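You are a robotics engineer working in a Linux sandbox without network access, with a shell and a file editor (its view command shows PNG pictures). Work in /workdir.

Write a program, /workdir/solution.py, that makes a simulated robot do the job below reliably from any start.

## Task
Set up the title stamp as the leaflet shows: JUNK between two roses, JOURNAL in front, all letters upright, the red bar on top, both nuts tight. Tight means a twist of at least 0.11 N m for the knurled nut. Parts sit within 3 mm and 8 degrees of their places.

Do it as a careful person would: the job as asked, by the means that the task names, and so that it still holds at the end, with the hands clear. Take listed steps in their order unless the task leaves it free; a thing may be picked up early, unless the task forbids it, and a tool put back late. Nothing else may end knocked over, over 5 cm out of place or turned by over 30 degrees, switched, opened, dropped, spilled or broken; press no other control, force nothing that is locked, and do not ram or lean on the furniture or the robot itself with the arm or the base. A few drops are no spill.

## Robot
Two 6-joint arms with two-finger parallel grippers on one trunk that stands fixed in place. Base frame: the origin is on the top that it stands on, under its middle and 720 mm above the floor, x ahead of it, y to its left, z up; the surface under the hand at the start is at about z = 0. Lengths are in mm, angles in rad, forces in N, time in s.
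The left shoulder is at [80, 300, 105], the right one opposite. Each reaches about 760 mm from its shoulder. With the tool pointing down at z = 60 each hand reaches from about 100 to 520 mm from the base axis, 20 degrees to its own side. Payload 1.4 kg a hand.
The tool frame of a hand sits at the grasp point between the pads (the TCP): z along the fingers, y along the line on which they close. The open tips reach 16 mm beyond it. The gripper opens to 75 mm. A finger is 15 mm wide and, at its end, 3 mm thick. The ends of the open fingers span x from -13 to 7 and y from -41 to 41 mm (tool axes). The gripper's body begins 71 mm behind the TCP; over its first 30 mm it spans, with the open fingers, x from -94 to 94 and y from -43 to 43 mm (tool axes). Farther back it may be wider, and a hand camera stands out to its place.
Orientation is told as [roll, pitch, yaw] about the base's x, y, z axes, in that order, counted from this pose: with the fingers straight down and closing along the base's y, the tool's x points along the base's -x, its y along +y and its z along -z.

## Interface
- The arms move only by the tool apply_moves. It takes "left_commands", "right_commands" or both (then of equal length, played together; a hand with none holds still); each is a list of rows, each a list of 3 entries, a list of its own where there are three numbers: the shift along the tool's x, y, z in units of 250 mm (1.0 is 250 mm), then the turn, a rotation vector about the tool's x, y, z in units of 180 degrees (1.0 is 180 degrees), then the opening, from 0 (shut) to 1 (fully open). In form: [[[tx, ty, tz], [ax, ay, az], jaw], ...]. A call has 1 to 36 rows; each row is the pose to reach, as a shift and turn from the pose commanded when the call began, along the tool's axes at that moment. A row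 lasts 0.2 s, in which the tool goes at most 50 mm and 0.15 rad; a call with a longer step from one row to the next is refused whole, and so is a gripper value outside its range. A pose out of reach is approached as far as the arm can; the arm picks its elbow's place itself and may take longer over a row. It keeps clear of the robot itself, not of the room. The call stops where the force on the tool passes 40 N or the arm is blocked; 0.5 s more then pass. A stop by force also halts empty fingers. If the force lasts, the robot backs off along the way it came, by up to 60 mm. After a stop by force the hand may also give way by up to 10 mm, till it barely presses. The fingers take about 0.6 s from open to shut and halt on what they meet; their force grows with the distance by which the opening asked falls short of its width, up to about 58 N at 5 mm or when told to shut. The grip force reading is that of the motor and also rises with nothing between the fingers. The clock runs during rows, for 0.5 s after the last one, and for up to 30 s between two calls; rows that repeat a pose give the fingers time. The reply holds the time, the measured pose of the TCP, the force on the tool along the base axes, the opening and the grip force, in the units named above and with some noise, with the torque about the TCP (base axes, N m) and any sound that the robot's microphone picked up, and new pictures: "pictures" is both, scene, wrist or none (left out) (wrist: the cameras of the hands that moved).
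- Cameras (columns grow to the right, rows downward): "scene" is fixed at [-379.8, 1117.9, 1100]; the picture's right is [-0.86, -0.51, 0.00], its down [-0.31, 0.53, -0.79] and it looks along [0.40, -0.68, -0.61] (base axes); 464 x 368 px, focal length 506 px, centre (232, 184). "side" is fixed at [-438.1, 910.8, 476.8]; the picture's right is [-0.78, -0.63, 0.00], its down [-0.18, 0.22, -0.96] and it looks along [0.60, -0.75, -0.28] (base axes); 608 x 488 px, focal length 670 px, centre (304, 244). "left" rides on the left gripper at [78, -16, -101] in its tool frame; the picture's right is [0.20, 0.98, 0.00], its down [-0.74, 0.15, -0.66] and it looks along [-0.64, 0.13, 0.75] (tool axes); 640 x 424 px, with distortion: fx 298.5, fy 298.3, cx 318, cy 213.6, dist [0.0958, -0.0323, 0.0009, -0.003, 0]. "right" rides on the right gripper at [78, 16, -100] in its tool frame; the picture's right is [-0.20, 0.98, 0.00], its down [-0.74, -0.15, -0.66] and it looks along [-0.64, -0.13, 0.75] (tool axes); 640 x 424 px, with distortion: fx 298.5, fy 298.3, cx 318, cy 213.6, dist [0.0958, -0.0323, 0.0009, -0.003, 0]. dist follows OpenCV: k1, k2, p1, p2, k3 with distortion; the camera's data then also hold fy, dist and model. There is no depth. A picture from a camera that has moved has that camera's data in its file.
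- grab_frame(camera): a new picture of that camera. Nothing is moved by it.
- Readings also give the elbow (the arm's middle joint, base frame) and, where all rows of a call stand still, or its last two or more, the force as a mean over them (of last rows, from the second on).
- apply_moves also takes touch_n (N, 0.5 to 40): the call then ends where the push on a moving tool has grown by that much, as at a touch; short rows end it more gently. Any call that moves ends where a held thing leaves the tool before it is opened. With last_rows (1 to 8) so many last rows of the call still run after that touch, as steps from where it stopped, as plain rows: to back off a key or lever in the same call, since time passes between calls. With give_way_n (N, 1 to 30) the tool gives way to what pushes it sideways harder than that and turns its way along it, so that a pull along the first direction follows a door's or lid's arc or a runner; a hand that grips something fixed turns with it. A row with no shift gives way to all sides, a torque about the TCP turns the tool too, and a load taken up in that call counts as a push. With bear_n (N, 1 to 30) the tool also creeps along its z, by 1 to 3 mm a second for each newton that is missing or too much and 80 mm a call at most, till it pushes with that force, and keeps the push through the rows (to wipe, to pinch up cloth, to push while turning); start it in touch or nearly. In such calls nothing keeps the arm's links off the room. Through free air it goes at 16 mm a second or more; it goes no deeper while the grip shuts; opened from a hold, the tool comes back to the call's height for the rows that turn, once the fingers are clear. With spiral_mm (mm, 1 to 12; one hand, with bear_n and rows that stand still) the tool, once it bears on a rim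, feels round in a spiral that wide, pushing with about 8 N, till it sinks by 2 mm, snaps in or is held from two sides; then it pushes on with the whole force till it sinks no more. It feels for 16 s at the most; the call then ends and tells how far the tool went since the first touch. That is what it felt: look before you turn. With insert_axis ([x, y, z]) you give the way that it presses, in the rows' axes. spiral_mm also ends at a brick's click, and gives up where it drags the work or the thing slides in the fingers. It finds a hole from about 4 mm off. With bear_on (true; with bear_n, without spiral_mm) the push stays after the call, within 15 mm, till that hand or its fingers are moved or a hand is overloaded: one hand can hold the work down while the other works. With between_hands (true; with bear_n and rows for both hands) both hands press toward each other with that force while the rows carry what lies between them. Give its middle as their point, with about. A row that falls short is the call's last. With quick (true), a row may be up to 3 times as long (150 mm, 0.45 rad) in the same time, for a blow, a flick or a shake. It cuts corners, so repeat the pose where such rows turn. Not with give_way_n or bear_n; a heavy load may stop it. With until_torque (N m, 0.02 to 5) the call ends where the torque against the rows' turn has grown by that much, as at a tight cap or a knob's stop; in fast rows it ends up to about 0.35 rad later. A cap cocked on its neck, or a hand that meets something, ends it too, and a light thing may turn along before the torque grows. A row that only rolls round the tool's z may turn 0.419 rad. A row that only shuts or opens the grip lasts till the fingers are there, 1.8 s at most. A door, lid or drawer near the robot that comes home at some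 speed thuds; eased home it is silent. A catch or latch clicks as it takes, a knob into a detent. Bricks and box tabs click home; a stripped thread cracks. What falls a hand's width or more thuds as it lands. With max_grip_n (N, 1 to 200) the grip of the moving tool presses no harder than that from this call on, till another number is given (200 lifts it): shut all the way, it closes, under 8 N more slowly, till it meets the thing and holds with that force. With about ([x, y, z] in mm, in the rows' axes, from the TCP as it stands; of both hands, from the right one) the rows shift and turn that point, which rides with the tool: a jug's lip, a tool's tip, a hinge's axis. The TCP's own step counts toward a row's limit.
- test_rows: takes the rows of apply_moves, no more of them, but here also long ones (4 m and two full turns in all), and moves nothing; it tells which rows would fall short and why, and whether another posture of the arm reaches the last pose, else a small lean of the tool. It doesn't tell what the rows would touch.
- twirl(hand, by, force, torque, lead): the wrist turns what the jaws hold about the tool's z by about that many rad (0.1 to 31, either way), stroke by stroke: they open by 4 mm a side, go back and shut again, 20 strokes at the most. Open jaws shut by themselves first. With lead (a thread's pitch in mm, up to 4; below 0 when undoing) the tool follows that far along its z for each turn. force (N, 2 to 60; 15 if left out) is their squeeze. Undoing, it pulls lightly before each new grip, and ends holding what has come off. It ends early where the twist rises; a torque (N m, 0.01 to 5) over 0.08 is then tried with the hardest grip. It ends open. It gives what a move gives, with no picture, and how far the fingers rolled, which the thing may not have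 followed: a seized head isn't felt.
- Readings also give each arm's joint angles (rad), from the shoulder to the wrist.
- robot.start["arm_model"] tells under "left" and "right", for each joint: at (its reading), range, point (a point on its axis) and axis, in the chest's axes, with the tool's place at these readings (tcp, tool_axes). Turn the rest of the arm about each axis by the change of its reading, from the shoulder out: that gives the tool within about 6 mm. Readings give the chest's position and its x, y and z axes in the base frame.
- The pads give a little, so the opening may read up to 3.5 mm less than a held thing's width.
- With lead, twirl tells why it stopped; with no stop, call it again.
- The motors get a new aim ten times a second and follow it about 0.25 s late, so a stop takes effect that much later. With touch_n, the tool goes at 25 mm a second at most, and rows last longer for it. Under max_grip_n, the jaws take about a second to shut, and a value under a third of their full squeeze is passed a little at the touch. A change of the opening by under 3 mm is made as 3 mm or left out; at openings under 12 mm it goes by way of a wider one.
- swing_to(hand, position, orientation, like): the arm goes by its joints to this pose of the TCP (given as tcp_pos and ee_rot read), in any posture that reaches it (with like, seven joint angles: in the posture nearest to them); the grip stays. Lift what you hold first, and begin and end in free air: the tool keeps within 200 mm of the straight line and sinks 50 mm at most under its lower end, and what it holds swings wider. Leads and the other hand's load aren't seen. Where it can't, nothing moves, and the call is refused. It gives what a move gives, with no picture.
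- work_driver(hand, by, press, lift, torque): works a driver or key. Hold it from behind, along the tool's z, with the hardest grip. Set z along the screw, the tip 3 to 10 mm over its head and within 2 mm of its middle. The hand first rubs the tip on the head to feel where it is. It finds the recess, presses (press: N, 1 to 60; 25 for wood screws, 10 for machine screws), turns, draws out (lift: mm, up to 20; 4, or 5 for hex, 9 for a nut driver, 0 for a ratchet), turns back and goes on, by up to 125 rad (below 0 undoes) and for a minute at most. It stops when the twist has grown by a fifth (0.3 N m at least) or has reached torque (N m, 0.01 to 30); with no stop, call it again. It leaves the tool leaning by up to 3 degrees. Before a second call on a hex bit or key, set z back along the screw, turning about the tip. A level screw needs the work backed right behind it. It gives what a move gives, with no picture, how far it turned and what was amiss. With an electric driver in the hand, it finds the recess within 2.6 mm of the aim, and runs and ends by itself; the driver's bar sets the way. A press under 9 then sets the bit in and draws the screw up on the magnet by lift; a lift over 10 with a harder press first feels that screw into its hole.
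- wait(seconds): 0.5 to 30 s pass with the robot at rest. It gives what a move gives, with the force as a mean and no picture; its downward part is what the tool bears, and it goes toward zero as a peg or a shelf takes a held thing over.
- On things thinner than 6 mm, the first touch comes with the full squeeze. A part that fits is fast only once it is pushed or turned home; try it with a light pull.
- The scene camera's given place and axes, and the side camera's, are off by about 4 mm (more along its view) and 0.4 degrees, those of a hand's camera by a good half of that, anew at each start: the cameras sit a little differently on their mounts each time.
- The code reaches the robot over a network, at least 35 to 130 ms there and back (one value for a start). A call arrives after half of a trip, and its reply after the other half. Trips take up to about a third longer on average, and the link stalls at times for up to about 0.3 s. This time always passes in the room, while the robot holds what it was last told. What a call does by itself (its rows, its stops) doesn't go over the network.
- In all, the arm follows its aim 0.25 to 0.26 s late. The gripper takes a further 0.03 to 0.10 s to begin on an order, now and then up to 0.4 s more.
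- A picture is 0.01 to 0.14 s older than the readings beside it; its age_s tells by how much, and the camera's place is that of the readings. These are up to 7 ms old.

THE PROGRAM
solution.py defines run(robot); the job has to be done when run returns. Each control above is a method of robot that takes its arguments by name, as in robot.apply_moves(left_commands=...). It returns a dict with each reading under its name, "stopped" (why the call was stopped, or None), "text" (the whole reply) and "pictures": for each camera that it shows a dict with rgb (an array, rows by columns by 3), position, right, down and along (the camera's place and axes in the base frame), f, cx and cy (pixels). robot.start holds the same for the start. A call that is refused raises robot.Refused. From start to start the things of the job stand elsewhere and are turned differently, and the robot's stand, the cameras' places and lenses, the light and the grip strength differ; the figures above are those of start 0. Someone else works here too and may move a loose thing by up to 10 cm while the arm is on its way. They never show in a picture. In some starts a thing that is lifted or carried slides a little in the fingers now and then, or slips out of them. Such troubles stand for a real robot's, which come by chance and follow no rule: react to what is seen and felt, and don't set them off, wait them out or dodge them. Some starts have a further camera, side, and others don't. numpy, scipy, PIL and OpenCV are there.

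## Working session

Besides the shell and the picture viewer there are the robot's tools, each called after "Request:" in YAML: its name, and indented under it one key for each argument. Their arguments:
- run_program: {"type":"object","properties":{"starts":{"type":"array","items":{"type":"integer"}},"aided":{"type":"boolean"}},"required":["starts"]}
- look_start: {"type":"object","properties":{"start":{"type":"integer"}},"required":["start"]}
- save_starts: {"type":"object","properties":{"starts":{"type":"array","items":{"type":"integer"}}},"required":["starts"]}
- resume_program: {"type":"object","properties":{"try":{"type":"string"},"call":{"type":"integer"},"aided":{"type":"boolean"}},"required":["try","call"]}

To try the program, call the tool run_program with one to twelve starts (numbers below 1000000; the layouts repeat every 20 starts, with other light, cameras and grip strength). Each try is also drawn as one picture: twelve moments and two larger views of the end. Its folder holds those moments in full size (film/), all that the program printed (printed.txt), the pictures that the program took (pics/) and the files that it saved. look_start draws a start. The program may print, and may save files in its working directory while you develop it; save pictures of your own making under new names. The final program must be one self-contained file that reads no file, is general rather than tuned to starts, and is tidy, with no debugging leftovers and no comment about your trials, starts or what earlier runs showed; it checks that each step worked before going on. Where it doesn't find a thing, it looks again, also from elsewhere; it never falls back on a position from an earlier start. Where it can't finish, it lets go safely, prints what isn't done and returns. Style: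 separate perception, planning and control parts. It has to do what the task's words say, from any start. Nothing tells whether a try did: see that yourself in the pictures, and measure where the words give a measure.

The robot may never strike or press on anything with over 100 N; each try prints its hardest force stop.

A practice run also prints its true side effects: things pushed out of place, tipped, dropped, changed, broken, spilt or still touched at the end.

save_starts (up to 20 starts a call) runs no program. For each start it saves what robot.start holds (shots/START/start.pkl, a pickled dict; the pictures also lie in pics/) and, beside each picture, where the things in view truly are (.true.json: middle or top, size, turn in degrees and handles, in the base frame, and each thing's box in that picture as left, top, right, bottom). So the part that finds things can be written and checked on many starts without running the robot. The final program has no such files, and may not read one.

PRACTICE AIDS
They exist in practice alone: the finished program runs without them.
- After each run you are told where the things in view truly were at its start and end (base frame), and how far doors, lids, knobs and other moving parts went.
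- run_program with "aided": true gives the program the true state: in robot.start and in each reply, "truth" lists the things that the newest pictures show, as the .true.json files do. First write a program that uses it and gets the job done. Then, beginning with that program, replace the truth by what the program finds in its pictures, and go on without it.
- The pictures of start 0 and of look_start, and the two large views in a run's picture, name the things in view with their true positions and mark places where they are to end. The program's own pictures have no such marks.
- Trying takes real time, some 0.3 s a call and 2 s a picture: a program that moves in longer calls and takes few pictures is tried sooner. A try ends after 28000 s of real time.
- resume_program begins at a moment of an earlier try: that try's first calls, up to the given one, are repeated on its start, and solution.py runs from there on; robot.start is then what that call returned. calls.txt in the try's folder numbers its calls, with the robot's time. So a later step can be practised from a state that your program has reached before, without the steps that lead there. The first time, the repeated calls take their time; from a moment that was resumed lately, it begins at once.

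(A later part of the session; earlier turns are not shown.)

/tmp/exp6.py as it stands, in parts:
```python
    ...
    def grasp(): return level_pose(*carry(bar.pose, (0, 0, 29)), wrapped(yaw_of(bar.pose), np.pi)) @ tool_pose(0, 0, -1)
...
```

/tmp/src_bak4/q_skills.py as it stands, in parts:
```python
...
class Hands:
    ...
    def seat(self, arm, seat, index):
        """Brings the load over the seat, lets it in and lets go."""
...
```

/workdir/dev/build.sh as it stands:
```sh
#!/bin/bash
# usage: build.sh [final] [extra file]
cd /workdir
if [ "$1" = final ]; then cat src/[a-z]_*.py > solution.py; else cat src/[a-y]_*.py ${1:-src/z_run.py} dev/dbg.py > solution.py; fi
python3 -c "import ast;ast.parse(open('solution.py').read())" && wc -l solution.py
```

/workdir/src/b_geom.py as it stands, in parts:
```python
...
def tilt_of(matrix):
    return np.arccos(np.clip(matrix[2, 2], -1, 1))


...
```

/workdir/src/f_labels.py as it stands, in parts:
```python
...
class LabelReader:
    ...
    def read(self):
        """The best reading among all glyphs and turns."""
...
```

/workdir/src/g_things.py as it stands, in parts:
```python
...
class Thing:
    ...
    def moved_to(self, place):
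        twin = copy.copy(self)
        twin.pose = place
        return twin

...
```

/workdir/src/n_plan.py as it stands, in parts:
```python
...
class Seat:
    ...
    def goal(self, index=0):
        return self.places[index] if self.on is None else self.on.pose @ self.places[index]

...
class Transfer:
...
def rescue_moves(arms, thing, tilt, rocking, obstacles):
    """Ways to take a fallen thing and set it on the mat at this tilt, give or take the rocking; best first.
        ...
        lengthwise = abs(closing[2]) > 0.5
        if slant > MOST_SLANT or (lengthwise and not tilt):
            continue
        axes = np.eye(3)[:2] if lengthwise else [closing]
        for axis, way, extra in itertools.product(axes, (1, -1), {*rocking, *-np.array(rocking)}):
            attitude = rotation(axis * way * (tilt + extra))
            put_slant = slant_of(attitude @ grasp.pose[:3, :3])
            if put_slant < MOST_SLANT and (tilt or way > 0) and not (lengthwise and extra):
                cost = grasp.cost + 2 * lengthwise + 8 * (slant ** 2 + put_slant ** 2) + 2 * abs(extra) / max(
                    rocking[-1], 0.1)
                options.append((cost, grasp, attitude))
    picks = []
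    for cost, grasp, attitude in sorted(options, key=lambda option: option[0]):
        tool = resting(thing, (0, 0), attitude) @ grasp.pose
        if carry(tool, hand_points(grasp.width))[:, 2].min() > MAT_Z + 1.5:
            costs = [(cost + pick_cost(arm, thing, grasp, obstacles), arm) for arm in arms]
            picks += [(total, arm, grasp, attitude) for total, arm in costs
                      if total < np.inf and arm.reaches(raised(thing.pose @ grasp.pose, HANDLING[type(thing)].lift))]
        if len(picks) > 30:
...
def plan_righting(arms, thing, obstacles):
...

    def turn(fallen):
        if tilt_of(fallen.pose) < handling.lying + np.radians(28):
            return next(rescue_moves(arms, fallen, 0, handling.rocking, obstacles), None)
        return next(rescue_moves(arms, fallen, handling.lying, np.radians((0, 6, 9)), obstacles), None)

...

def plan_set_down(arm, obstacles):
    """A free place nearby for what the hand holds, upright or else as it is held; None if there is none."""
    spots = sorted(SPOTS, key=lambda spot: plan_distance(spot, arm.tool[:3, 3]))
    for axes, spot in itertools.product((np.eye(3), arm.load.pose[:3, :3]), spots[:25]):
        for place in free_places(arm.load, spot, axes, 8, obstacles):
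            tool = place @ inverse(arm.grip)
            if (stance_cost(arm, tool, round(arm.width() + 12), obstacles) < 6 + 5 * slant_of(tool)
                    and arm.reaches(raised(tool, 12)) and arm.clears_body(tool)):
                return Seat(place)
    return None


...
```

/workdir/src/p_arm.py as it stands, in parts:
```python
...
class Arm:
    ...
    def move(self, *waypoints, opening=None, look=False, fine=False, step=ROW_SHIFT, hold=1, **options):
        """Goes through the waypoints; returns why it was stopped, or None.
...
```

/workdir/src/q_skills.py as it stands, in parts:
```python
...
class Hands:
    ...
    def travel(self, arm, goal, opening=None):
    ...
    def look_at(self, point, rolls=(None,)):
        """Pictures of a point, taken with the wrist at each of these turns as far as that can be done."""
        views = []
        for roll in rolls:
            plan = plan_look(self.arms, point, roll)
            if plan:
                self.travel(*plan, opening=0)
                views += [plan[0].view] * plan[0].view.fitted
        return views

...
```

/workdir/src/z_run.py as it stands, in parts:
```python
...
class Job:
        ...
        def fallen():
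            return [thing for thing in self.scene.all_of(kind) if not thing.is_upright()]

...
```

```bash
cd /workdir; cat src/g_things.py src/d_kit.py src/e_hand.py
```

```text
# ======================================================================================
# Perception: following the loose things
# ======================================================================================

class Thing:
    """A loose thing. Its frame is centred on its top, with z out of it.

    MIDDLE: the middle of the part that is gripped. UPRIGHT: the tilt up to which it stands as it should.
    """
    MIDDLE, UPRIGHT = (0, 0, 0), np.radians(8)

    def __init__(self, place):
        self.pose = place

    def moved_to(self, place):
        twin = copy.copy(self)
        twin.pose = place
        return twin

    def middle(self):
        return carry(self.pose, self.MIDDLE)

    def is_upright(self):
        return tilt_of(self.pose) < self.UPRIGHT

    def may_be(self, other):
        return type(other) is type(self)

    def inherit(self, former):
        """Takes over what no picture shows from the entry that it had before it went missing."""

    def squared(self, grip):
        """Its pose in the tool frame once the pads have pressed it straight between them."""
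        return self._centred(grip, aligning(grip[:3, 2], grip[:3, 2] * (1, 0, 1)))

    def _centred(self, grip, turn):
        grip = nudged(grip, np.r_[0, 0, 0, turn])
        grip[1, 3] -= carry(grip, self.MIDDLE)[1]
        return grip

    def _adopt(self, fit, count, support=0.6):
        good = fit.count >= count and fit.support >= support
        if good:
            self.pose = fit.pose
        return good

    def locate(self, view, obstacles):
        """Corrects the pose from a picture; False if the thing isn't about where it was."""
        fit = fit_thing([view], self, pose(self.middle()), spread((0.8, 0.8, 0.2), (0.2, 0.2, 1.5)),
                        lambda _, points: view.sees(points, obstacles))
        return self._adopt(fit, 12, 0.45)


class Stamp(Thing):
    """Its x points to the letter's top. The glyph is None while the label hasn't been read."""
    MIDDLE = (0, 0, -STAMP_LENGTH / 2)

    def __init__(self, place, glyph=None):
        super().__init__(place)
        self.glyph = glyph

    def __str__(self):
        return {None: "stamp", "*": "rose stamp"}.get(self.glyph, f"stamp {self.glyph}")

    def boxes(self):
        return [Box(self.pose @ pose(self.MIDDLE), (STAMP_HALF, STAMP_HALF, STAMP_LENGTH / 2))]

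    @staticmethod
    def edges(eye):
        """The edges that show from a point of its own frame."""
        joint = RUBBER_THICK - STAMP_LENGTH
        wood = Box.standing(0, 0, (STAMP_HALF,) * 2, 0, joint)
        rubber = Box.standing(0, 0, (RUBBER_HALF,) * 2, joint, -STAMP_LENGTH)
        upper, lower = block_edges(wood, eye, CREASE, 3.0), block_edges(rubber, eye, RED, 3.0)
        upper[upper[:, 2] < joint + 0.1, 9] = LIGHT
        lower = lower[(lower[:, 2] < 0.1 - STAMP_LENGTH) & ~wood.hides(eye, lower[:, :3])]
        return np.concatenate([upper[~rubber.hides(eye, upper[:, :3])], lower])

    def may_be(self, other):
        return super().may_be(other) and (self.glyph == other.glyph or None in (self.glyph, other.glyph))

    def squared(self, grip):
        across = np.abs(grip[1, :3]).argmax()
        return self._centred(grip, aligning(grip[:3, across], (0, grip[1, across], 0)))

    def locate(self, view, obstacles):
        if self.glyph is None:
            return super().locate(view, obstacles)
        reader = LabelReader(view, self.pose, 5)
        label = reader.follow(self.glyph)
        if label.score > max(0.55, reader.read().score - 0.1):
            self.pose = label.pose
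            return True
        prior = spread((1, 1, 0.01), (0.01, 0.01, 1))
        return reader.is_washed_out() and self._adopt(fit_lying([view], self, prior, obstacles), 18)

    def follow(self, view, tool, obstacles):
        """Corrects the pose if the picture shows that the stamp has slid along itself in the fingers."""
        if self.glyph is None:
            return
        label = LabelReader(view, self.pose, 7).follow(self.glyph)
        eye = view.camera[:3, 3]
        (slide, _), gap = nearest_approach(self.pose[:3, 3], self.pose[:3, 2], eye, label.pose[:3, 3] - eye)
        if label.score > 0.6 and gap < 1.5 and abs(slide) > 1.2:
            self.pose = self.pose @ pose((0, 0, slide))


class Bar(Thing):
    """Its frame is centred on the plate's top, with y along it."""
    MIDDLE, UPRIGHT = (0, 0, np.mean(KNOB_Z)), np.radians(30)

    def __str__(self):
        return "pressure bar"

    def boxes(self):
        return [Box(self.pose @ pose((0, 0, -BAR_THICK / 2)), (*BAR_HALF, BAR_THICK / 2)),
                Box(self.pose @ pose((0, 0, KNOB_Z[1] / 2)), (KNOB_R, KNOB_R, KNOB_Z[1] / 2))]

    @staticmethod
    def edges(eye):
        plate, post = Bar(np.eye(4)).boxes()
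        face = 0 if eye[2] > 0 else -BAR_THICK
        holes = [row for y in (STUD_Y, -STUD_Y) for row in edge_circle(0, y, face, BAR_HOLE_R, CREASE, 10)]
        flat = np.concatenate([block_edges(plate, eye, RED, 7.0), holes])
        knob = cylinder_edges(KNOB_R, *KNOB_Z, eye, 1.4)
        return np.concatenate([flat[~post.hides(eye, flat[:, :3])], knob[~plate.hides(eye, knob[:, :3])]])

    def locate(self, view, obstacles):
        return self._adopt(fit_lying([view], self, spread(2.5, (1.5, 4, 1.2)), obstacles), 45)

    def follow(self, view, tool, obstacles):
        """Corrects the pose for how the bar has slid or swung in the fingers."""
        prior = spread((0.7, 0.1, 2), (0.3, 4, 3))
        self._adopt(fit_held(view, tool, self, prior, obstacles), 35)


class Nut(Thing):
    """Both its faces look alike, but its thread takes only with the right one on top."""
    MIDDLE = (0, 0, -NUT_HEIGHT / 2)

    def __str__(self):
        return "knurled nut"

    def boxes(self):
        turns = (self.pose @ level_pose(*self.MIDDLE, yaw) for yaw in np.arange(4) * np.pi / 4)
        return [Box(middle, (0.95 * NUT_R, 0.4 * NUT_R, NUT_HEIGHT / 2)) for middle in turns]

    def turned_over(self):
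        """The pose that looks the same, with the other face on top."""
        return self.pose @ pose((0, 0, -NUT_HEIGHT)) @ turned((0, np.pi, 0))

    def inherit(self, former):
        if np.linalg.norm(self.middle() - former.middle()) < 15 and self.pose[:3, 2] @ former.pose[:3, 2] < -0.7:
            self.pose = self.turned_over()

    @staticmethod
    def edges(eye):
        faces = [z for z, sign in ((0, 1), (-NUT_HEIGHT, -1)) if (eye[2] - z) * sign > 0]
        holes = [edge_circle(0, 0, z, NUT_HOLE_R, DARK, 14) for z in faces]
        return np.concatenate([cylinder_edges(NUT_R, -NUT_HEIGHT, 0, eye, 0.8, 32)] + holes)

    def locate(self, view, obstacles):
        if not self.is_upright():
            return super().locate(view, obstacles)
        return self._adopt(fit_lying([view], self, spread((2, 2, 0.01), 0.01), obstacles), 20, 0.55)

    def locate_on_stud(self, view, doubt):
        """Like locate, for a nut on its stud whose height is known to within `doubt`."""
        return self._adopt(fit_lying([view], self, spread((0.6, 0.6, doubt), 0.1), []), 20, 0.45)

    def follow(self, view, tool, obstacles):
        """Corrects the pose if the picture shows that the nut has slid or swung in the fingers."""
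        fit = fit_held(view, tool, self, spread((0.2, 0.2, 3), (0.5, 7, 0.5)), obstacles)
        if abs(fit.values[2]) > 1.8 or abs(fit.values[4]) > np.radians(8):
            self._adopt(fit, 22, 0.45)


class Holder(Thing):
    """Its frame lies on the table. It has a little play between its cleats."""

    def __init__(self):
        super().__init__(np.eye(4))

    @staticmethod
    def edges(eye):
        outline = slab_edges(edge_rectangle(0, 0, HOLDER_Z, HOLDER_HALF, GREEN, 6), HOLDER_Z - MAT_Z, eye)
        pockets = [edge_rectangle(x, y, HOLDER_Z, (POCKET_HALF,) * 2, DARK, 6, 2) for _, x, y in POCKETS]
        return np.concatenate([outline] + pockets)

    def locate(self, view, obstacles):
        fit = fit_lying([view], self, spread((0.4, 0.4, 0.001), (0.001, 0.001, 0.2)), FIXED_BOXES + obstacles)
        ends = np.array([(0, STUD_Y, 0), (0, -STUD_Y, 0)])
        return np.abs(carry(fit.pose, ends) - ends).max() < HOLDER_PLAY and self._adopt(fit, 25, 0.5)


class Stud(Thing):
    """The threaded end of one of the holder's studs. Its frame lies on the table."""

    @staticmethod
    def edges(eye):
        return cylinder_edges(THREAD_R, BAR_SEATED_Z, STUD_Z, eye, 0.6, 14)

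    def locate(self, view, obstacles):
        in_sight = view.sees([carry(self.pose, (0, 0, STUD_Z + 3))], obstacles).all()
        return in_sight and self._adopt(fit_lying([view], self, spread((0.8, 0.8, 0.001), 0.001), obstacles), 16)


def boxes_of(things):
    return [box for thing in things for box in thing.boxes()]


def fit_thing(views, thing, pivot, prior, visible):
    """Fits a thing's pose to the pictures, moving it about the pose `pivot` and along its axes.

    visible(view, points) tells which points of the kit frame can be seen. The fit's `pose` is the result.
    """
    sights, arm = [], inverse(pivot) @ thing.pose
    for view in views:
        edges = thing.edges(carry(inverse(thing.pose), view.camera[:3, 3]))
        sights.append((view, edges[visible(view, carry(thing.pose, edges[:, :3]))], inverse(view.camera) @ pivot))
    fit = EdgeFit(sights, lambda x: nudged(np.eye(4), x) @ arm, prior)
    fit.pose = pivot @ fit.place(fit.values)
    return fit


def fit_lying(views, thing, prior, obstacles):
    """Fits the pose of a thing that isn't held; the prior is in its own axes."""
    return fit_thing(views, thing, thing.pose @ pose(thing.MIDDLE), prior,
                     lambda view, points: view.sees(points, obstacles))


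def fit_held(view, tool, thing, prior, obstacles):
    """Fits the pose of the thing between the fingers; the prior is in the tool's axes."""
    heights, far, thick = np.transpose(FINGER[::-1])

    def visible(_, points):
        eye = view.camera[:3, 3]
        rays = points[:, None] + np.linspace(0.005, 0.6, 60)[:, None] * (eye - points)[:, None]
        x, y, z = np.moveaxis(carry(inverse(tool), rays), -1, 0)
        y = np.abs(y) - view.opening / 2 - 0.5
        in_finger = ((z < heights[-1]) & (x < FINGER_NEAR) & (x > np.interp(z, heights, far))
                     & (y > 0) & (y < np.interp(z, heights, thick)))
        seen = ~in_finger.any(1)
        for box in obstacles:
            seen &= ~Box(box.middle, box.half + 0.7).hides(eye, points)
        return seen

    unmasked = copy.copy(view)
    unmasked.free = np.ones_like(view.free)
    return fit_thing([unmasked], thing, tool @ pose((0, 0, 10)), prior, visible)


# ======================================================================================
# Perception: where the camera is
# ======================================================================================

TABLE = Box.standing(0, 0, (900, 900), 0, -50)
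MAT = Box.standing(np.mean(MAT_X), 0, (np.ptp(MAT_X) / 2, MAT_Y[1]), MAT_Z, -50)
EASEL = Box(pose((EASEL_X, 0, 0)) @ turned((0, EASEL_LEAN, 0)) @ pose((50, 0, 150)), (50, 230, 190))
STUD_BOXES = [Box.standing(0, y, (radius, radius), top) for y in (STUD_Y, -STUD_Y)
              for radius, top in ((SHOULDER_R, SHOULDER_Z), (THREAD_R, STUD_Z))]
FIXED_BOXES = (STUD_BOXES + [Box.standing(0, 0, HOLDER_HALF, HOLDER_Z)] + [Box.standing(*block) for block in BLOCKS]
               + [Box.standing(x, y, RACK_HALF, RACK_Z) for x, y in RACKS])
GROUND = [TABLE, MAT]


def grid_edges():
    rows = []
    for x, y in itertools.product(GRID_X, GRID_Y):
        if x + 20 < MAT_X[1]:
            rows += edge_line((x, y, MAT_Z), (x + 20, y, MAT_Z), (0, 1, 0), LINE, 20)
        if y + 20 < MAT_Y[1]:
            rows += edge_line((x, y, MAT_Z), (x, y + 20, MAT_Z), (1, 0, 0), LINE, 20)
    return np.array(rows)


GRID_EDGES = grid_edges()


def kit_edges(view, holder, obstacles, with_grid=True):
    """The edges of the mat, the holder and the racks that the view should show."""
    eye = view.camera[:3, 3]
    parts = [edge_rectangle(np.mean(MAT_X), 0, MAT_Z, (np.ptp(MAT_X) / 2, MAT_Y[1]), BLUE, 14)]
    parts.append(moved_edges(holder.edges(eye), holder.pose))
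    parts += [slab_edges(edge_rectangle(x, y, RACK_Z, RACK_HALF, WOOD), RACK_Z - MAT_Z, eye) for x, y in RACKS]
    edges = np.concatenate(parts + [GRID_EDGES] * with_grid)
    edges = edges[np.linalg.norm(edges[:, :3] - eye, axis=1) < 2.0 * eye[2]]
    edges = edges[view.sees(edges[:, :3])]
    seen = np.ones(len(edges), bool)
    for end in (1, -1):
        seen &= view.sees(edges[:, :3] + end * edges[:, 3:6], FIXED_BOXES + list(obstacles))
    return edges[seen]


def fit_camera(view, prior, holder, obstacles, with_grid=True):
    """Moves view.camera, known to within the covariance `prior`, to where the picture was taken."""
    start = view.camera
    sight = view, kit_edges(view, holder, obstacles, with_grid), np.eye(4)
    fit = EdgeFit([sight], lambda x: inverse(nudged(start, x)), prior)
    view.camera = nudged(start, fit.values)
    return fit


def colour_tints(image):
    """How blue and how green each pixel is, whatever its brightness."""
    red, green, blue = np.moveaxis(image + 0.03, -1, 0)
    return np.stack([(blue - red) / (blue + red), 2 * (2 * green - red - blue) / (red + green + blue)], -1)


def find_kit(view):
    """Rough poses of the kit in the frame of the readings, by its colours; the best comes first."""
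    cell, half = 2.5, 120
    centre = view.read[:2, 3] + 140 * view.read[:2, 2] / np.linalg.norm(view.read[:2, 2])
    steps = np.arange(-half, half + 1) * cell
    ground = np.stack(np.broadcast_arrays(centre[0] + steps[:, None], centre[1] + steps, 14.0), -1)
    pixels = view.pixels(carry(inverse(view.read), ground))
    valid = view.shows(pixels) & (np.linalg.norm(ground - view.read[:3, 3], axis=-1) < 1.8 * view.read[2, 3])
    tints = colour_tints(sample(cv2.GaussianBlur(view.image, (0, 0), 1.2), pixels))
    tints = np.clip(tints - np.median(tints[valid], 0), -0.5, 0.5)
    tints = ((tints - tints[valid].mean(0)) * valid[..., None]).astype(np.float32)
    found = []
    across = np.arange(-half - 100, half + 101) * cell, np.arange(-half - 200, half + 201) * cell
    for yaw in np.radians(np.arange(-24, 25, 3)):
        x = np.abs(np.cos(yaw) * across[0][:, None] + np.sin(yaw) * across[1] - np.mean(MAT_X))
        y = np.abs(np.cos(yaw) * across[1] - np.sin(yaw) * across[0][:, None])
        along = np.cos(yaw) * across[0][:, None] + np.sin(yaw) * across[1]
        drawing = np.zeros(x.shape + (2,), np.float32) + np.float32((-0.3, 0))
        drawing[(x < np.ptp(MAT_X) / 2) & (y < MAT_Y[1])] = (0.3, 0)
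        drawing[(np.abs(along) < HOLDER_HALF[0]) & (y < HOLDER_HALF[1])] = (0.05, 0.6)
        for rack_x, rack_y in RACKS:
            drawing[(np.abs(along - rack_x) < RACK_HALF[0]) & (np.abs(y - abs(rack_y)) < RACK_HALF[1])] = (-0.3, 0)
        _, score, _, (column, row) = cv2.minMaxLoc(cv2.matchTemplate(drawing, tints, cv2.TM_CCORR))
        place = centre - cell * np.array([row - 100, column - 200])
        found.append((score, level_pose(*place, 0, yaw)))
    return [kit for _, kit in sorted(found, key=lambda entry: -entry[0])]


class Tracker:
    """Kalman filter for how one arm's readings differ from the truth.

    Its state: the kit's pose, each joint's offset and how that changes with the joint's angle,
    the camera's offset on its mount, and each joint's play, which is forgotten as the joint moves.
    """
    KIT, OFFSET, SLOPE, MOUNT, PLAY = (slice(6 * i, 6 * i + 6) for i in range(5))
    PLAY_SPREAD = np.radians([0.2, 0.15, 0.15, 0.2, 0.2, 0.3])

    def __init__(self, kinematics, kit):
        self.kinematics, self.kit = kinematics, kit
        self.angles = self.middle = kinematics.rest
        self.state = np.zeros(30)
        self.covariance = np.diag(np.r_[np.diag(spread((25, 25, 3), (0.3, 0.3, 4))), np.radians([1.5] * 6) ** 2,
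                                        [0.008 ** 2] * 6, np.diag(spread(2.5, 0.3)), self.PLAY_SPREAD ** 2])

    def correct(self, read, angles, state=None):
        """The true pose, in the kit frame, of something on the hand with this pose by the readings."""
        state = self.state if state is None else state
        error = state[self.OFFSET] + state[self.SLOPE] * (angles - self.middle) + state[self.PLAY]
        bend = self.kinematics.forward(angles + error) @ inverse(self.kinematics.forward(angles))
        return inverse(nudged(self.kit, state[self.KIT])) @ bend @ read

    def camera(self, read, angles, state=None):
        state = self.state if state is None else state
        return self.correct(read, angles, state) @ nudged(np.eye(4), state[self.MOUNT])

    def readings_for(self, camera, nominal):
        """The joint readings at which the camera has this pose, and their margin to the limits."""
        state = self.state
        tool = nudged(self.kit, state[self.KIT]) @ camera @ inverse(nominal @ nudged(np.eye(4), state[self.MOUNT]))
        angles = self.kinematics.solve(tool)
        if angles is None:
            return None, -1.0
        angles = angles - state[self.OFFSET] - state[self.SLOPE] * (angles - self.middle) - state[self.PLAY]
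        return angles, self.kinematics.margin(angles)

    def _linearised(self, read, angles):
        guess = self.camera(read, angles)
        columns = [twist_to(guess, self.camera(read, angles, self.state + d)) for d in 1e-4 * np.eye(30)]
        return guess, np.transpose(columns) / 1e-4

    def predict(self, read, angles):
        """The camera's likely pose at these readings, and its covariance."""
        keep = np.ones(30)
        keep[self.PLAY] = 0.8 * np.exp(-np.abs(angles - self.angles) / 0.03)
        self.state, self.angles = self.state * keep, angles
        self.covariance = self.covariance * np.outer(keep, keep)
        self.covariance[self.PLAY, self.PLAY] += np.diag((1 - keep[self.PLAY] ** 2) * self.PLAY_SPREAD ** 2)
        guess, jacobian = self._linearised(read, angles)
        return guess, jacobian @ self.covariance @ jacobian.T

    def learn(self, read, angles, camera, noise):
        before = self.state
        for _ in range(2):
            guess, jacobian = self._linearised(read, angles)
            gain = self.covariance @ jacobian.T @ np.linalg.inv(jacobian @ self.covariance @ jacobian.T + noise)
            self.state = before + gain @ (twist_to(guess, camera) + jacobian @ (self.state - before))
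        self.covariance = self.covariance - gain @ jacobian @ self.covariance
        self.covariance = (self.covariance + self.covariance.T) / 2


def lock_on(view, kinematics):
    """A tracker from a first view of the holder, or None if the kit isn't found in it."""
    best = None
    for kit in find_kit(view)[:3]:
        view.camera = inverse(kit) @ view.read
        lever = np.eye(6)
        lever[:3, 3:] = np.cross(np.eye(3), view.camera[:3, :3] @ (0, 0.3, -1) * view.camera[2, 3]).T
        fit = fit_camera(view, lever @ spread((4, 4, 7), (2.5, 2.5, 1.5)) @ lever.T, Holder(), [], with_grid=False)
        if fit.count and (best is None or fit.score > best[0].score):
            best = fit, kit, view.camera
    if best is None:
        return None
    fit, kit, view.camera = best
    pockets = fit.met[fit.edges[:, 9] == DARK]
    if fit.support < 0.6 or pockets.sum() < 30 or pockets.mean() < 0.7:
        return None
    fit = fit_camera(view, spread(2, 0.6), Holder(), [])
    tracker = Tracker(kinematics, kit)
    angles = view.angles[kinematics.joints]
    tracker.predict(view.read, angles)
    tracker.learn(view.read, angles, view.camera, 4 * fit.covariance + spread(0.1, 0.03))
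    view.fitted = True
    return tracker


def locate(view, tracker, holder, obstacles):
    """Sets view.camera from the readings and the picture; view.fitted tells if the picture helped."""
    angles = view.angles[tracker.kinematics.joints]
    guess, covariance = tracker.predict(view.read, angles)
    view.camera = guess
    fit = fit_camera(view, 2 * covariance + spread(0.5, 0.15), holder, obstacles)
    view.fitted = fit.count >= 30 and fit.support >= 0.35
    if view.fitted:
        tracker.learn(view.read, angles, view.camera, 4 * fit.covariance + spread(0.1, 0.03))
    else:
        view.camera = guess
    return fit


def finger_edges(opening):
    """The outlines of the two open fingers in the tool frame."""
    rows = []
    for sign in (1, -1):
        def point(x, y, z):
            return x, sign * (opening / 2 + y), z
        rows += edge_line(point(6.3, 3.4, 13), point(6.3, 7.5, -10), (0, sign, 0), CREASE, 4, 0)
        rows += edge_line(point(6.5, 10.2, -18), point(6.5, 22.8, -48), (0, sign, 0), CREASE, 5, 0)
        rows += edge_line(point(-13.5, 0, 6), point(-57.3, 2.9, -42), (0, -sign, 0), CREASE, 6, 0)
        rows += edge_line(point(7.0, 0.7, 14.7), point(7.0, 1.9, 14.7), (0, 0, 1), CREASE, 0.4, 0)
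    return np.array(rows)


def measure_mount(view, nominal):
    """How the camera is off its nominal place on the hand, from the open fingers; None if unclear."""
    view.free[:] = 1
    sight = view, finger_edges(view.opening), np.eye(4)
    fit = EdgeFit([sight], lambda x: inverse(nominal @ nudged(np.eye(4), x)), spread((2, 2, 3.5), 0.25))
    return fit.values if fit.support > 0.75 else None
```

```bash
cd /workdir; python3 - <<'E'
import re
p='src/n_plan.py'; s=open(p).read()
s=s.replace("""                cost = grasp.cost + 2 * lengthwise + 8 * (slant ** 2 + put_slant ** 2) + 2 * abs(extra) / max(
                    rocking[-1], 0.1)
                options.append((cost, grasp, attitude))""","""                cost = grasp.cost + 2 * lengthwise + 8 * (slant ** 2 + put_slant ** 2)
                options.append((cost + 5 * (extra / max(rocking[-1], 0.1)) ** 2, grasp, attitude))""")
old=s[s.index("    def turn(fallen):"):s.index("def plan_set_down")]
new='''    def stand_up(fallen):
        return next(rescue_moves(arms, fallen, 0, handling.rocking, obstacles), None)

    def lay(fallen, tilt, rocking, then):
        moves = itertools.islice(rescue_moves(arms, fallen, tilt, rocking, obstacles), 40)
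        return next((move for move in moves if then(fallen.moved_to(move.seat.goal()))), None)

    def lay_on_side(fallen):
        return lay(fallen, handling.lying, np.radians((0, 3, 6, 9)), stand_up)

    if tilt_of(thing.pose) > np.radians(150):
        return lay_on_side(thing) or lay(thing, np.pi, (0,), lay_on_side)
    return stand_up(thing) or lay_on_side(thing)


'''
s=s.replace(old,new)
open(p,'w').write(s)
E
cat /tmp/e2.py; (time OMP_NUM_THREADS=1 python3 /tmp/e2.py) 2>&1 | cut -c1-220 | head -60
```

```text
# offline planning test: righting the recorded drops
src=open('/tmp/e1.py').read(); exec(src[:src.index("if __name__")])
import os
cases=pickle.load(open('/tmp/drops.pkl','rb'))
if not os.path.exists('/tmp/found.pkl'):
    F={}
    for i,c in enumerate(cases):
        if c['tilt']<8: continue
        V=[viewof(e) for e in c['E']][:3]; sc=Scene(); sc.things=things_of(c['E'][0])
        kind=Bar if 'bar' in c['name'] else Nut if 'nut' in c['name'] else Stamp
        res=[t for t in FINDERS[kind](V,sc.boxes()) if np.linalg.norm((carry(t.pose,(0,0,12)) if kind is Bar else t.middle())-c['c'])<6]
        if res: F[i]=(kind.__name__,res[0].pose)
    pickle.dump(F,open('/tmp/found.pkl','wb'))
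F=pickle.load(open('/tmp/found.pkl','rb')); starts={}
for i,(kind,P) in F.items():
    if len(sys.argv)>1 and str(i) not in sys.argv[1:]: continue
    c=cases[i]
    if c['s'] not in starts: D,L=loadrun(f"016_start{c['s']}"); starts[c['s']]=D['start'],D['o']
    job=make(*starts[c['s']]); job.scene.things=things_of(c['E'][0]); t=globals()[kind](P); job.scene.things.append(t)
    if c['tilt']>170 and kind=='Nut': t.pose=t.turned_over()
    s=f"{i} {kind[0]} {t.middle().round().astype(int)} t{np.degrees(tilt_of(t.pose)):.0f}"; t0=time.time()
    for k in range(4):
        if t.is_upright() or k and tilt_of(t.pose)<np.radians(50 if kind=='Bar' else 20): break
        p=plan_righting(job.hands.arms,t,SURROUNDS+job.scene.obstacles(but=t))
        if p is None: s+=' NONE'; break
        g=p.grasp; s+=f" |{p.arm.side[0]} w{g.width:.0f}+{g.room} {np.degrees(slant_of(t.pose@g.pose)):.0f}>{np.degrees(slant_of(p.seat.goal()@g.pose)):.0f} c{p.cost:.0f}"
        t.pose=p.seat.goal(); s+=f" t{np.degrees(tilt_of(t.pose)):.0f}@{t.middle()[0]:.0f},{t.middle()[1]:.0f}"
    print(s,f'{time.time()-t0:.0f}s',flush=True)
0 S [ 22 -28  29] t90 |l w14+12 36>48 c25 t6@115,270 1s
2 S [-25 262  22] t89 |l w14+12 41>45 c22 t3@115,270 0s
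4 S [ -41 -114   13] t90 |r w14+12 36>48 c25 t6@115,-270 0s
8 S [46 20 25] t123 |r w14+12 15>30 c13 t90@115,-270 |r w14+12 36>48 c22 t6@115,-270 4s
10 S [  8 235  13] t91 |l w14+5 11>12 c17 t90@115,270 |l w14+12 36>48 c23 t6@115,270 9s
11 S [-42 193  21] t114 |l w14+12 6>15 c7 t93@115,270 |l w14+12 45>45 c22 t3@115,270 3s
14 N [  53 -122   16] t28 |r w24+12 5>18 c7 t6@115,-270 0s
15 S [31 -6 29] t90 |l w14+12 42>45 c25 t3@115,270 1s
16 S [  24 -172   22] t88 |r w42+12 2>0 c6 t90@115,-270 |r w14+12 42>45 c22 t3@115,-270 3s
18 S [  4 213  24] t88 |l w14+12 46>15 c17 t87@115,270 |l w14+12 33>45 c25 t9@115,270 3s
19 S [  70 -317   13] t91 |r w14+12 43>45 c26 t3@115,-270 1s
20 S [ 31 -10  29] t90 |l w14+12 42>45 c24 t3@115,270 1s
21 S [-49 176  13] t90 |l w42+12 30>30 c21 t90@115,270 |l w14+12 36>45 c38 t9@115,270 8s
23 S [  9 143  13] t90 |l w42+12 6>6 c6 t90@115,270 |l w14+12 42>45 c23 t3@115,270 3s
26 S [  26 -171   22] t89 |r w42+12 7>6 c8 t90@115,-270 |r w14+12 36>48 c24 t6@115,-270 4s
29 S [-16 -12  29] t88 |r w14+12 34>48 c23 t6@115,-270 1s
31 B [87 -2 18] t101 |r w22+12 11>42 c16 t48@115,-270 0s
33 N [ 114 -159   12] t180 |r w24+12 42>45 c25 t93@115,-270 |r w24+5 44>42 c40 t18@115,-270 2s
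34 S [ -34 -117   13] t89 |r w14+12 41>45 c26 t3@115,-270 1s
36 S [-32 305  22] t89 |l w14+12 35>48 c33 t6@115,270 1s
37 S [-70  27  13] t90 |l w14+12 36>48 c26 t6@115,270 1s
38 S [-26 186  21] t92 |l w14+12 44>45 c27 t3@115,270 0s
39 S [-28  72  28] t89 |l w14+12 41>45 c22 t3@115,270 0s
40 S [   3 -158   13] t90 |r w14+5 36>48 c44 t6@115,-270 1s
44 S [ -34 -114   13] t89 |r w14+12 35>48 c38 t6@115,-270 1s
45 S [-43 177  21] t64 |l w14+12 16>45 c13 t3@115,270 1s
46 S [  6 126  15] t89 |l w14+12 32>6 c19 t90@115,270 |r w14+12 36>48 c29 t6@115,-270 9s
47 S [-73 150  13] t87 |l w14+12 39>45 c21 t3@115,270 0s
50 S [-13  38  29] t90 |r w14+12 36>48 c27 t6@115,-270 1s
54 S [24 11 29] t91 |l w14+12 37>48 c37 t6@115,270 1s
56 S [ 39 315  20] t111 |l w14+12 3>15 c6 t93@115,270 |l w14+12 45>45 c23 t3@115,270 3s
58 S [  1 162  12] t90 |l w42+12 16>18 c10 t90@115,270 |l w14+12 42>45 c23 t3@115,270 7s
60 B [ 69 -10  35] t14 0s
63 S [-75 237  13] t90 |l w14+12 36>48 c38 t6@115,270 1s
64 S [  8 203  22] t91 |l w14+12 11>9 c5 t93@115,270 |l w14+12 39>48 c23 t6@115,270 7s

real	1m19.502s
user	1m15.315s
sys	0m0.659s
```

```bash
cd /workdir; dev/build.sh
```

```text
2409 solution.py
```

Request:
run_program:
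  starts: [0,13]
  aided: true

```text
start 0: the program ran to its end; ended at 9 s after 5 calls; force stops 0; side effects: none; picture: runs/018_start0/film.png
truly, at the start (base frame, mm): rose stamp middle [310.0, 325.0, 27.0], turned -90.0 degrees; letter j stamp middle [250.0, 325.0, 27.0], turned -90.0 degrees; letter u stamp middle [250.0, -265.0, 27.0], turned 0.0 degrees; letter n stamp middle [250.0, 225.0, 27.0], turned 0.0 degrees; letter k stamp middle [310.0, -265.0, 27.0], turned -90.0 degrees; rose stamp middle [250.0, -165.0, 27.0], turned -180.0 degrees; letter j stamp middle [250.0, -215.0, 27.0], turned -90.0 degrees; letter o stamp middle [250.0, 275.0, 27.0], turned -90.0 degrees; letter u stamp middle [310.0, 175.0, 27.0], turned -180.0 degrees; letter r stamp middle [310.0, -115.0, 27.0], turned -90.0 degrees; letter n stamp middle [310.0, 275.0, 27.0], turned 0.0 degrees; letter a stamp middle [250.0, 175.0, 27.0], turned -90.0 degrees; letter l stamp middle [310.0, -165.0, 27.0], turned -90.0 degrees; pressure bar middle [385.0, 30.0, 31.0], turned -90.0 degrees; knurled nut middle [380.0, 186.0, 12.0], turned -90.0 degrees; knurled nut middle [380.0, -126.0, 12.0], turned -90.0 degrees
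truly, at the end (base frame, mm): rose stamp middle [310.0, 325.0, 27.0], turned -90.0 degrees; letter j stamp middle [250.0, 325.0, 27.0], turned -90.0 degrees; letter u stamp middle [250.0, -265.0, 27.0], turned 0.0 degrees; letter n stamp middle [250.0, 225.0, 27.0], turned 0.0 degrees; letter k stamp middle [310.0, -265.0, 27.0], turned -90.0 degrees; rose stamp middle [250.0, -165.0, 27.0], turned -180.0 degrees; letter j stamp middle [250.0, -215.0, 27.0], turned -90.0 degrees; letter o stamp middle [250.0, 275.0, 27.0], turned -90.0 degrees; letter u stamp middle [310.0, 175.0, 27.0], turned -180.0 degrees; letter r stamp middle [310.0, -115.0, 27.0], turned -90.0 degrees; letter n stamp middle [310.0, 275.0, 27.0], turned 0.0 degrees; letter a stamp middle [250.0, 175.0, 27.0], turned -90.0 degrees; letter l stamp middle [310.0, -165.0, 27.0], turned -90.0 degrees; pressure bar middle [385.0, 30.0, 31.0], turned -90.0 degrees; knurled nut middle [380.0, 186.0, 12.0], turned -90.0 degrees; knurled nut middle [380.0, -126.0, 12.0], turned -90.0 degrees
vey
    for view in self.hands.look_at(point):
                ~~~~~~~~~~~~~~~~~~^^^^^^^
  File "solution.py", line 1936, in look_at
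    views += [plan[0].view] * plan[0].view.fitted
             ~~~~~~~~~~~~~~~^~~~~~~~~~~~~~~~~~~~~
TypeError: can't multiply sequence by non-int of type 'numpy.bool'

start 13: the program ran to its end; ended at 10 s after 5 calls; force stops 0; side effects: none; picture: runs/018_start13/film.png
truly, at the start (base frame, mm): rose stamp middle [310.0, 225.0, 27.0], turned -90.0 degrees; letter j stamp middle [250.0, 225.0, 27.0], turned -90.0 degrees; letter u stamp middle [250.0, -365.0, 27.0], turned 0.0 degrees; letter n stamp middle [250.0, 125.0, 27.0], turned 0.0 degrees; letter k stamp middle [310.0, -365.0, 27.0], turned -90.0 degrees; rose stamp middle [250.0, -265.0, 27.0], turned -180.0 degrees; letter j stamp middle [250.0, -315.0, 27.0], turned -90.0 degrees; letter o stamp middle [250.0, 175.0, 27.0], turned -90.0 degrees; letter u stamp middle [310.0, 75.0, 27.0], turned -180.0 degrees; letter r stamp middle [310.0, -215.0, 27.0], turned -90.0 degrees; letter n stamp middle [310.0, 175.0, 27.0], turned 0.0 degrees; letter a stamp middle [250.0, 75.0, 27.0], turned -90.0 degrees; letter l stamp middle [310.0, -265.0, 27.0], turned -90.0 degrees; pressure bar middle [362.0, -116.0, 29.0], turned 90.0 degrees; knurled nut middle [380.0, 86.0, 12.0], turned -90.0 degrees; knurled nut middle [380.0, -226.0, 12.0], turned -90.0 degrees
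truly, at the end (base frame, mm): rose stamp middle [310.0, 225.0, 27.0], turned -90.0 degrees; letter j stamp middle [250.0, 225.0, 27.0], turned -90.0 degrees; letter u stamp middle [250.0, -365.0, 27.0], turned 0.0 degrees; letter n stamp middle [250.0, 125.0, 27.0], turned 0.0 degrees; letter k stamp middle [310.0, -365.0, 27.0], turned -90.0 degrees; rose stamp middle [250.0, -265.0, 27.0], turned -180.0 degrees; letter j stamp middle [250.0, -315.0, 27.0], turned -90.0 degrees; letter o stamp middle [250.0, 175.0, 27.0], turned -90.0 degrees; letter u stamp middle [310.0, 75.0, 27.0], turned -180.0 degrees; letter r stamp middle [310.0, -215.0, 27.0], turned -90.0 degrees; letter n stamp middle [310.0, 175.0, 27.0], turned 0.0 degrees; letter a stamp middle [250.0, 75.0, 27.0], turned -90.0 degrees; letter l stamp middle [310.0, -265.0, 27.0], turned -90.0 degrees; pressure bar middle [362.0, -116.0, 29.0], turned 90.0 degrees; knurled nut middle [380.0, 86.0, 12.0], turned -90.0 degrees; knurled nut middle [380.0, -226.0, 12.0], turned -90.0 degrees
vey
    for view in self.hands.look_at(point):
                ~~~~~~~~~~~~~~~~~~^^^^^^^
  File "solution.py", line 1936, in look_at
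    views += [plan[0].view] * plan[0].view.fitted
             ~~~~~~~~~~~~~~~^~~~~~~~~~~~~~~~~~~~~
TypeError: can't multiply sequence by non-int of type 'numpy.bool'
```

```bash
cd /workdir; python3 - <<'E'
p='src/q_skills.py'; s=open(p).read()
s=s.replace("""            if plan:
                self.travel(*plan, opening=0)
                views += [plan[0].view] * plan[0].view.fitted
        return views""","""            if plan:
                self.travel(*plan, opening=0)
                views.append(plan[0].view)
        return [view for view in views if view.fitted]""")
open(p,'w').write(s)
E
dev/build.sh
```

```text
2409 solution.py
```

Request:
run_program:
  starts: [0]
  aided: true

```text
start 0: the program ran to its end; ended at 675 s after 435 calls; force stops 0; side effects: none; picture: runs/019_start0/film.png
truly, at the start (base frame, mm): rose stamp middle [310.0, 325.0, 27.0], turned -90.0 degrees; letter j stamp middle [250.0, 325.0, 27.0], turned -90.0 degrees; letter u stamp middle [250.0, -265.0, 27.0], turned 0.0 degrees; letter n stamp middle [250.0, 225.0, 27.0], turned 0.0 degrees; letter k stamp middle [310.0, -265.0, 27.0], turned -90.0 degrees; rose stamp middle [250.0, -165.0, 27.0], turned -180.0 degrees; letter j stamp middle [250.0, -215.0, 27.0], turned -90.0 degrees; letter o stamp middle [250.0, 275.0, 27.0], turned -90.0 degrees; letter u stamp middle [310.0, 175.0, 27.0], turned -180.0 degrees; letter r stamp middle [310.0, -115.0, 27.0], turned -90.0 degrees; letter n stamp middle [310.0, 275.0, 27.0], turned 0.0 degrees; letter a stamp middle [250.0, 175.0, 27.0], turned -90.0 degrees; letter l stamp middle [310.0, -165.0, 27.0], turned -90.0 degrees; pressure bar middle [385.0, 30.0, 31.0], turned -90.0 degrees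; knurled nut middle [380.0, 186.0, 12.0], turned -90.0 degrees; knurled nut middle [380.0, -126.0, 12.0], turned -90.0 degrees
truly, at the end (base frame, mm): rose stamp middle [296.0, 78.0, 27.0], turned -90.0 degrees; letter j stamp middle [254.0, 87.0, 27.0], turned -91.0 degrees; letter u stamp middle [296.0, 40.0, 27.0], turned -90.0 degrees; letter n stamp middle [296.0, 20.0, 27.0], turned -90.0 degrees; letter k stamp middle [296.0, 2.0, 27.0], turned -90.0 degrees; rose stamp middle [296.0, -18.0, 27.0], turned -90.0 degrees; letter j stamp middle [296.0, 58.0, 27.0], turned -90.0 degrees; letter o stamp middle [254.0, 68.0, 27.0], turned -90.0 degrees; letter u stamp middle [254.0, 49.0, 27.0], turned -90.0 degrees; letter r stamp middle [254.0, 30.0, 27.0], turned -90.0 degrees; letter n stamp middle [254.0, 11.0, 27.0], turned -90.0 degrees; letter a stamp middle [254.0, -8.0, 27.0], turned -90.0 degrees; letter l stamp middle [254.0, -27.0, 27.0], turned -90.0 degrees; pressure bar middle [275.0, 29.0, 65.0], turned -91.0 degrees; knurled nut middle [275.0, 112.0, 59.0], turned -100.0 degrees; knurled nut middle [275.0, -52.0, 59.0], turned -63.0 degrees
The title stamp is set up.
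```

View /workdir/runs/019_start0/film.png

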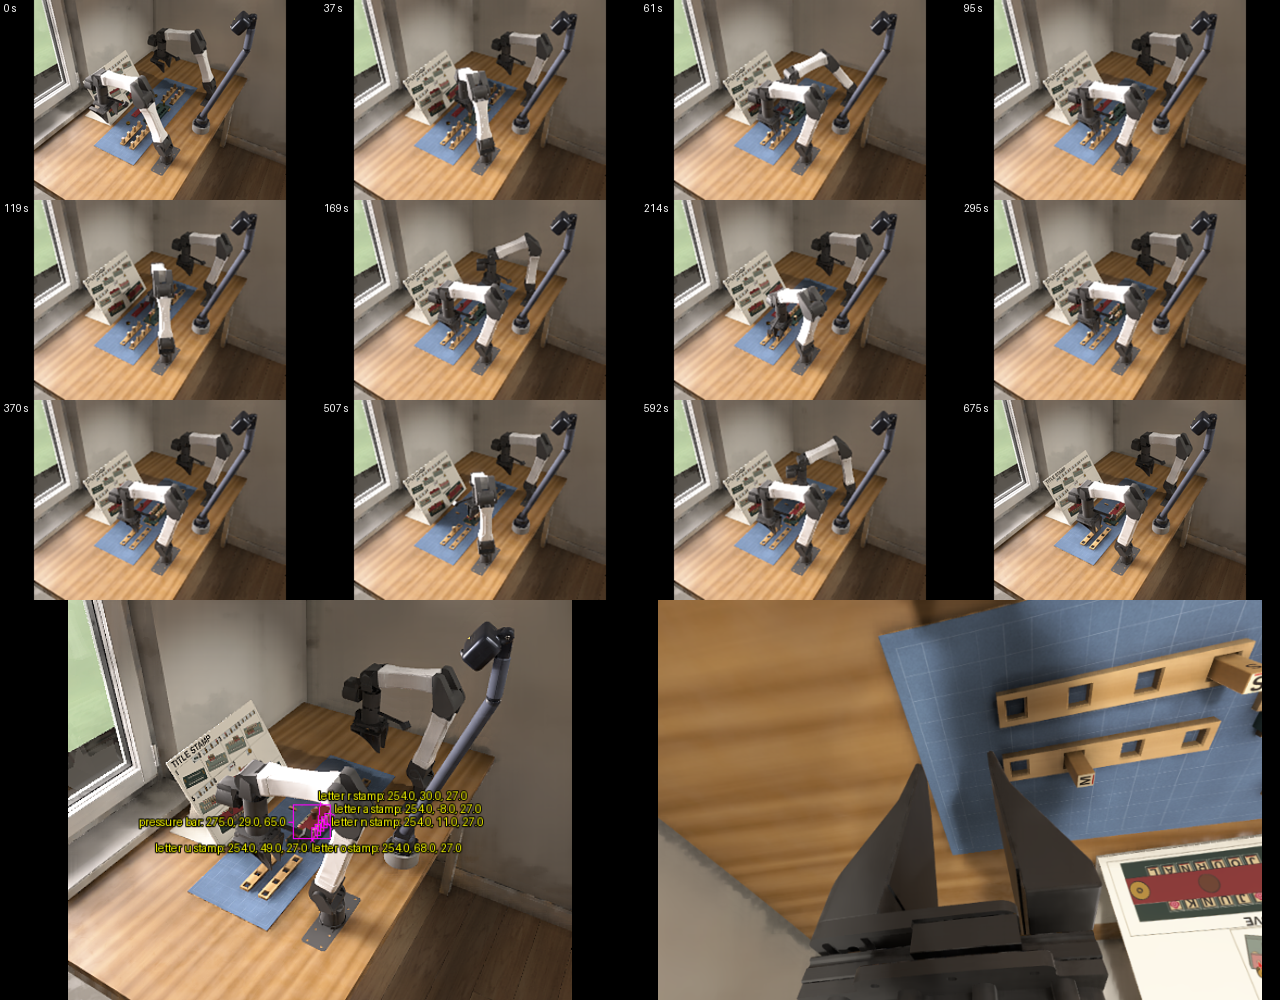

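```bash
cd /workdir; python3 dev/sum.py 019_start0; grep -n "^==" runs/019_start0/dbg.txt | cut -c1-170; cat dev/show.sh
```

```text
== 019_start0 END wall 878 cpu 45
12:== rose stamp left [ 35.2 295.3  48. ] -> [21.  47.5 48. ] tilt 0>0 slant 0>0 w14+16 cost 0.7 holder [0. 0. 0.] wall 23
23:== stamp J right [ -24.9 -244.7   48. ] -> [21.  28.6 48. ] tilt 0>0 slant 8>8 w14+16 cost 3.3 holder [0.  0.1 0. ] wall 45
42:== stamp U right [ -25.1 -295.    48. ] -> [-70. -30.  48.] tilt 0>0 slant 0>0 w14+16 cost 7.1 holder [-0.1 -0.   0.2] wall 87
53:== stamp U left [-70. -30.  48.] -> [20.8  9.5 48. ] tilt 0>0 slant 0>0 w14+16 cost 1.4 holder [-0.2  0.   0.1] wall 106
70:== stamp N left [-25.1 194.9  48. ] -> [20.7 -9.7 48. ] tilt 0>0 slant 0>0 w14+16 cost 1.5 holder [-0.3 -0.2 -0.1] wall 139
80:== stamp K right [  35.1 -295.2   48. ] -> [ 20.8 -28.8  48. ] tilt 0>0 slant 0>0 w14+16 cost 3.2 holder [-0.1 -0.2 -0.2] wall 163
95:== rose stamp right [ -24.9 -194.8   48. ] -> [ 20.8 -47.6  48. ] tilt 0>0 slant 0>0 w14+16 cost 1.5 holder [-0.3 -0.1  0.1] wall 191
107:== stamp J left [-25.1 295.4  48. ] -> [-21.4  56.9  48. ] tilt 0>0 slant 0>0 w14+16 cost 1.4 holder [-0.4 -0.1  0.1] wall 220
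120:== stamp O left [-25.  245.1  48. ] -> [-21.1  38.   48. ] tilt 0>0 slant 0>0 w14+16 cost 1.4 holder [-0.1  0.  -0. ] wall 248
134:== stamp U left [ 35.1 144.9  48. ] -> [-70. -30.  48.] tilt 0>0 slant 0>0 w14+16 cost 6.9 holder [-0.2 -0.   0. ] wall 275
145:== stamp U left [-70. -30.  48.] -> [-21.2  18.9  48. ] tilt 0>0 slant 0>0 w14+16 cost 1.4 holder [-0.2 -0.1 -0. ] wall 296
156:== stamp R right [  35.1 -144.8   48. ] -> [-21.2   0.2  48. ] tilt 0>0 slant 0>0 w14+16 cost 2.5 holder [-0.2  0.2  0.1] wall 320
171:== stamp N left [ 34.8 244.8  48. ] -> [-21.2 -19.2  48. ] tilt 0>0 slant 0>0 w14+16 cost 1.0 holder [-0.2 -0.3 -0.1] wall 349
183:== stamp A left [-25.1 145.   48. ] -> [-21.2 -37.8  48. ] tilt 0>0 slant 0>0 w14+16 cost 1.3 holder [-0.3  0.3  0.1] wall 376
197:== stamp L right [  35.1 -194.8   48. ] -> [-21.1 -56.9  48. ] tilt 0>0 slant 0>0 w14+16 cost 2.4 holder [-0.3  0.2  0.2] wall 401
213:== pressure bar left [110.8   2.2  18. ] -> [-0.2 -0.2 53. ] tilt 1>0 slant 1>0 w22+16 cost 2.3 holder [-0.2 -0.2 -0. ] wall 433
234:== knurled nut left [104.8 155.6  17. ] -> [ 0.1 81.9 70.5] tilt 0>0 slant 0>0 w24+14 cost 1.4 holder [-0.1 -0.1 -0.1] wall 470
320:== knurled nut right [ 104.9 -155.8   17. ] -> [ -0.1 -81.6  70.5] tilt 0>0 slant 0>0 w24+14 cost 1.7 holder [-0.3  0.4  0.1] wall 678
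#!/bin/bash
# show.sh run from to
awk -v a="$2" -v b="$3" '/^#/{n=substr($1,2)+0} n>=a && n<=b' /workdir/runs/$1/dbg.txt | sed -E 's/stopped in row ([0-9]+)[^=]*(m=|$)/STOP\1 \2/; s/  +/ /g; s/\[ /[/g; s/ t=[0-9]+//; s/TRUE //; s/touch/T/; s/PIC/P/; s/ \]/]/g; s/, /,/g' | cut -c1-${4:-175}
```

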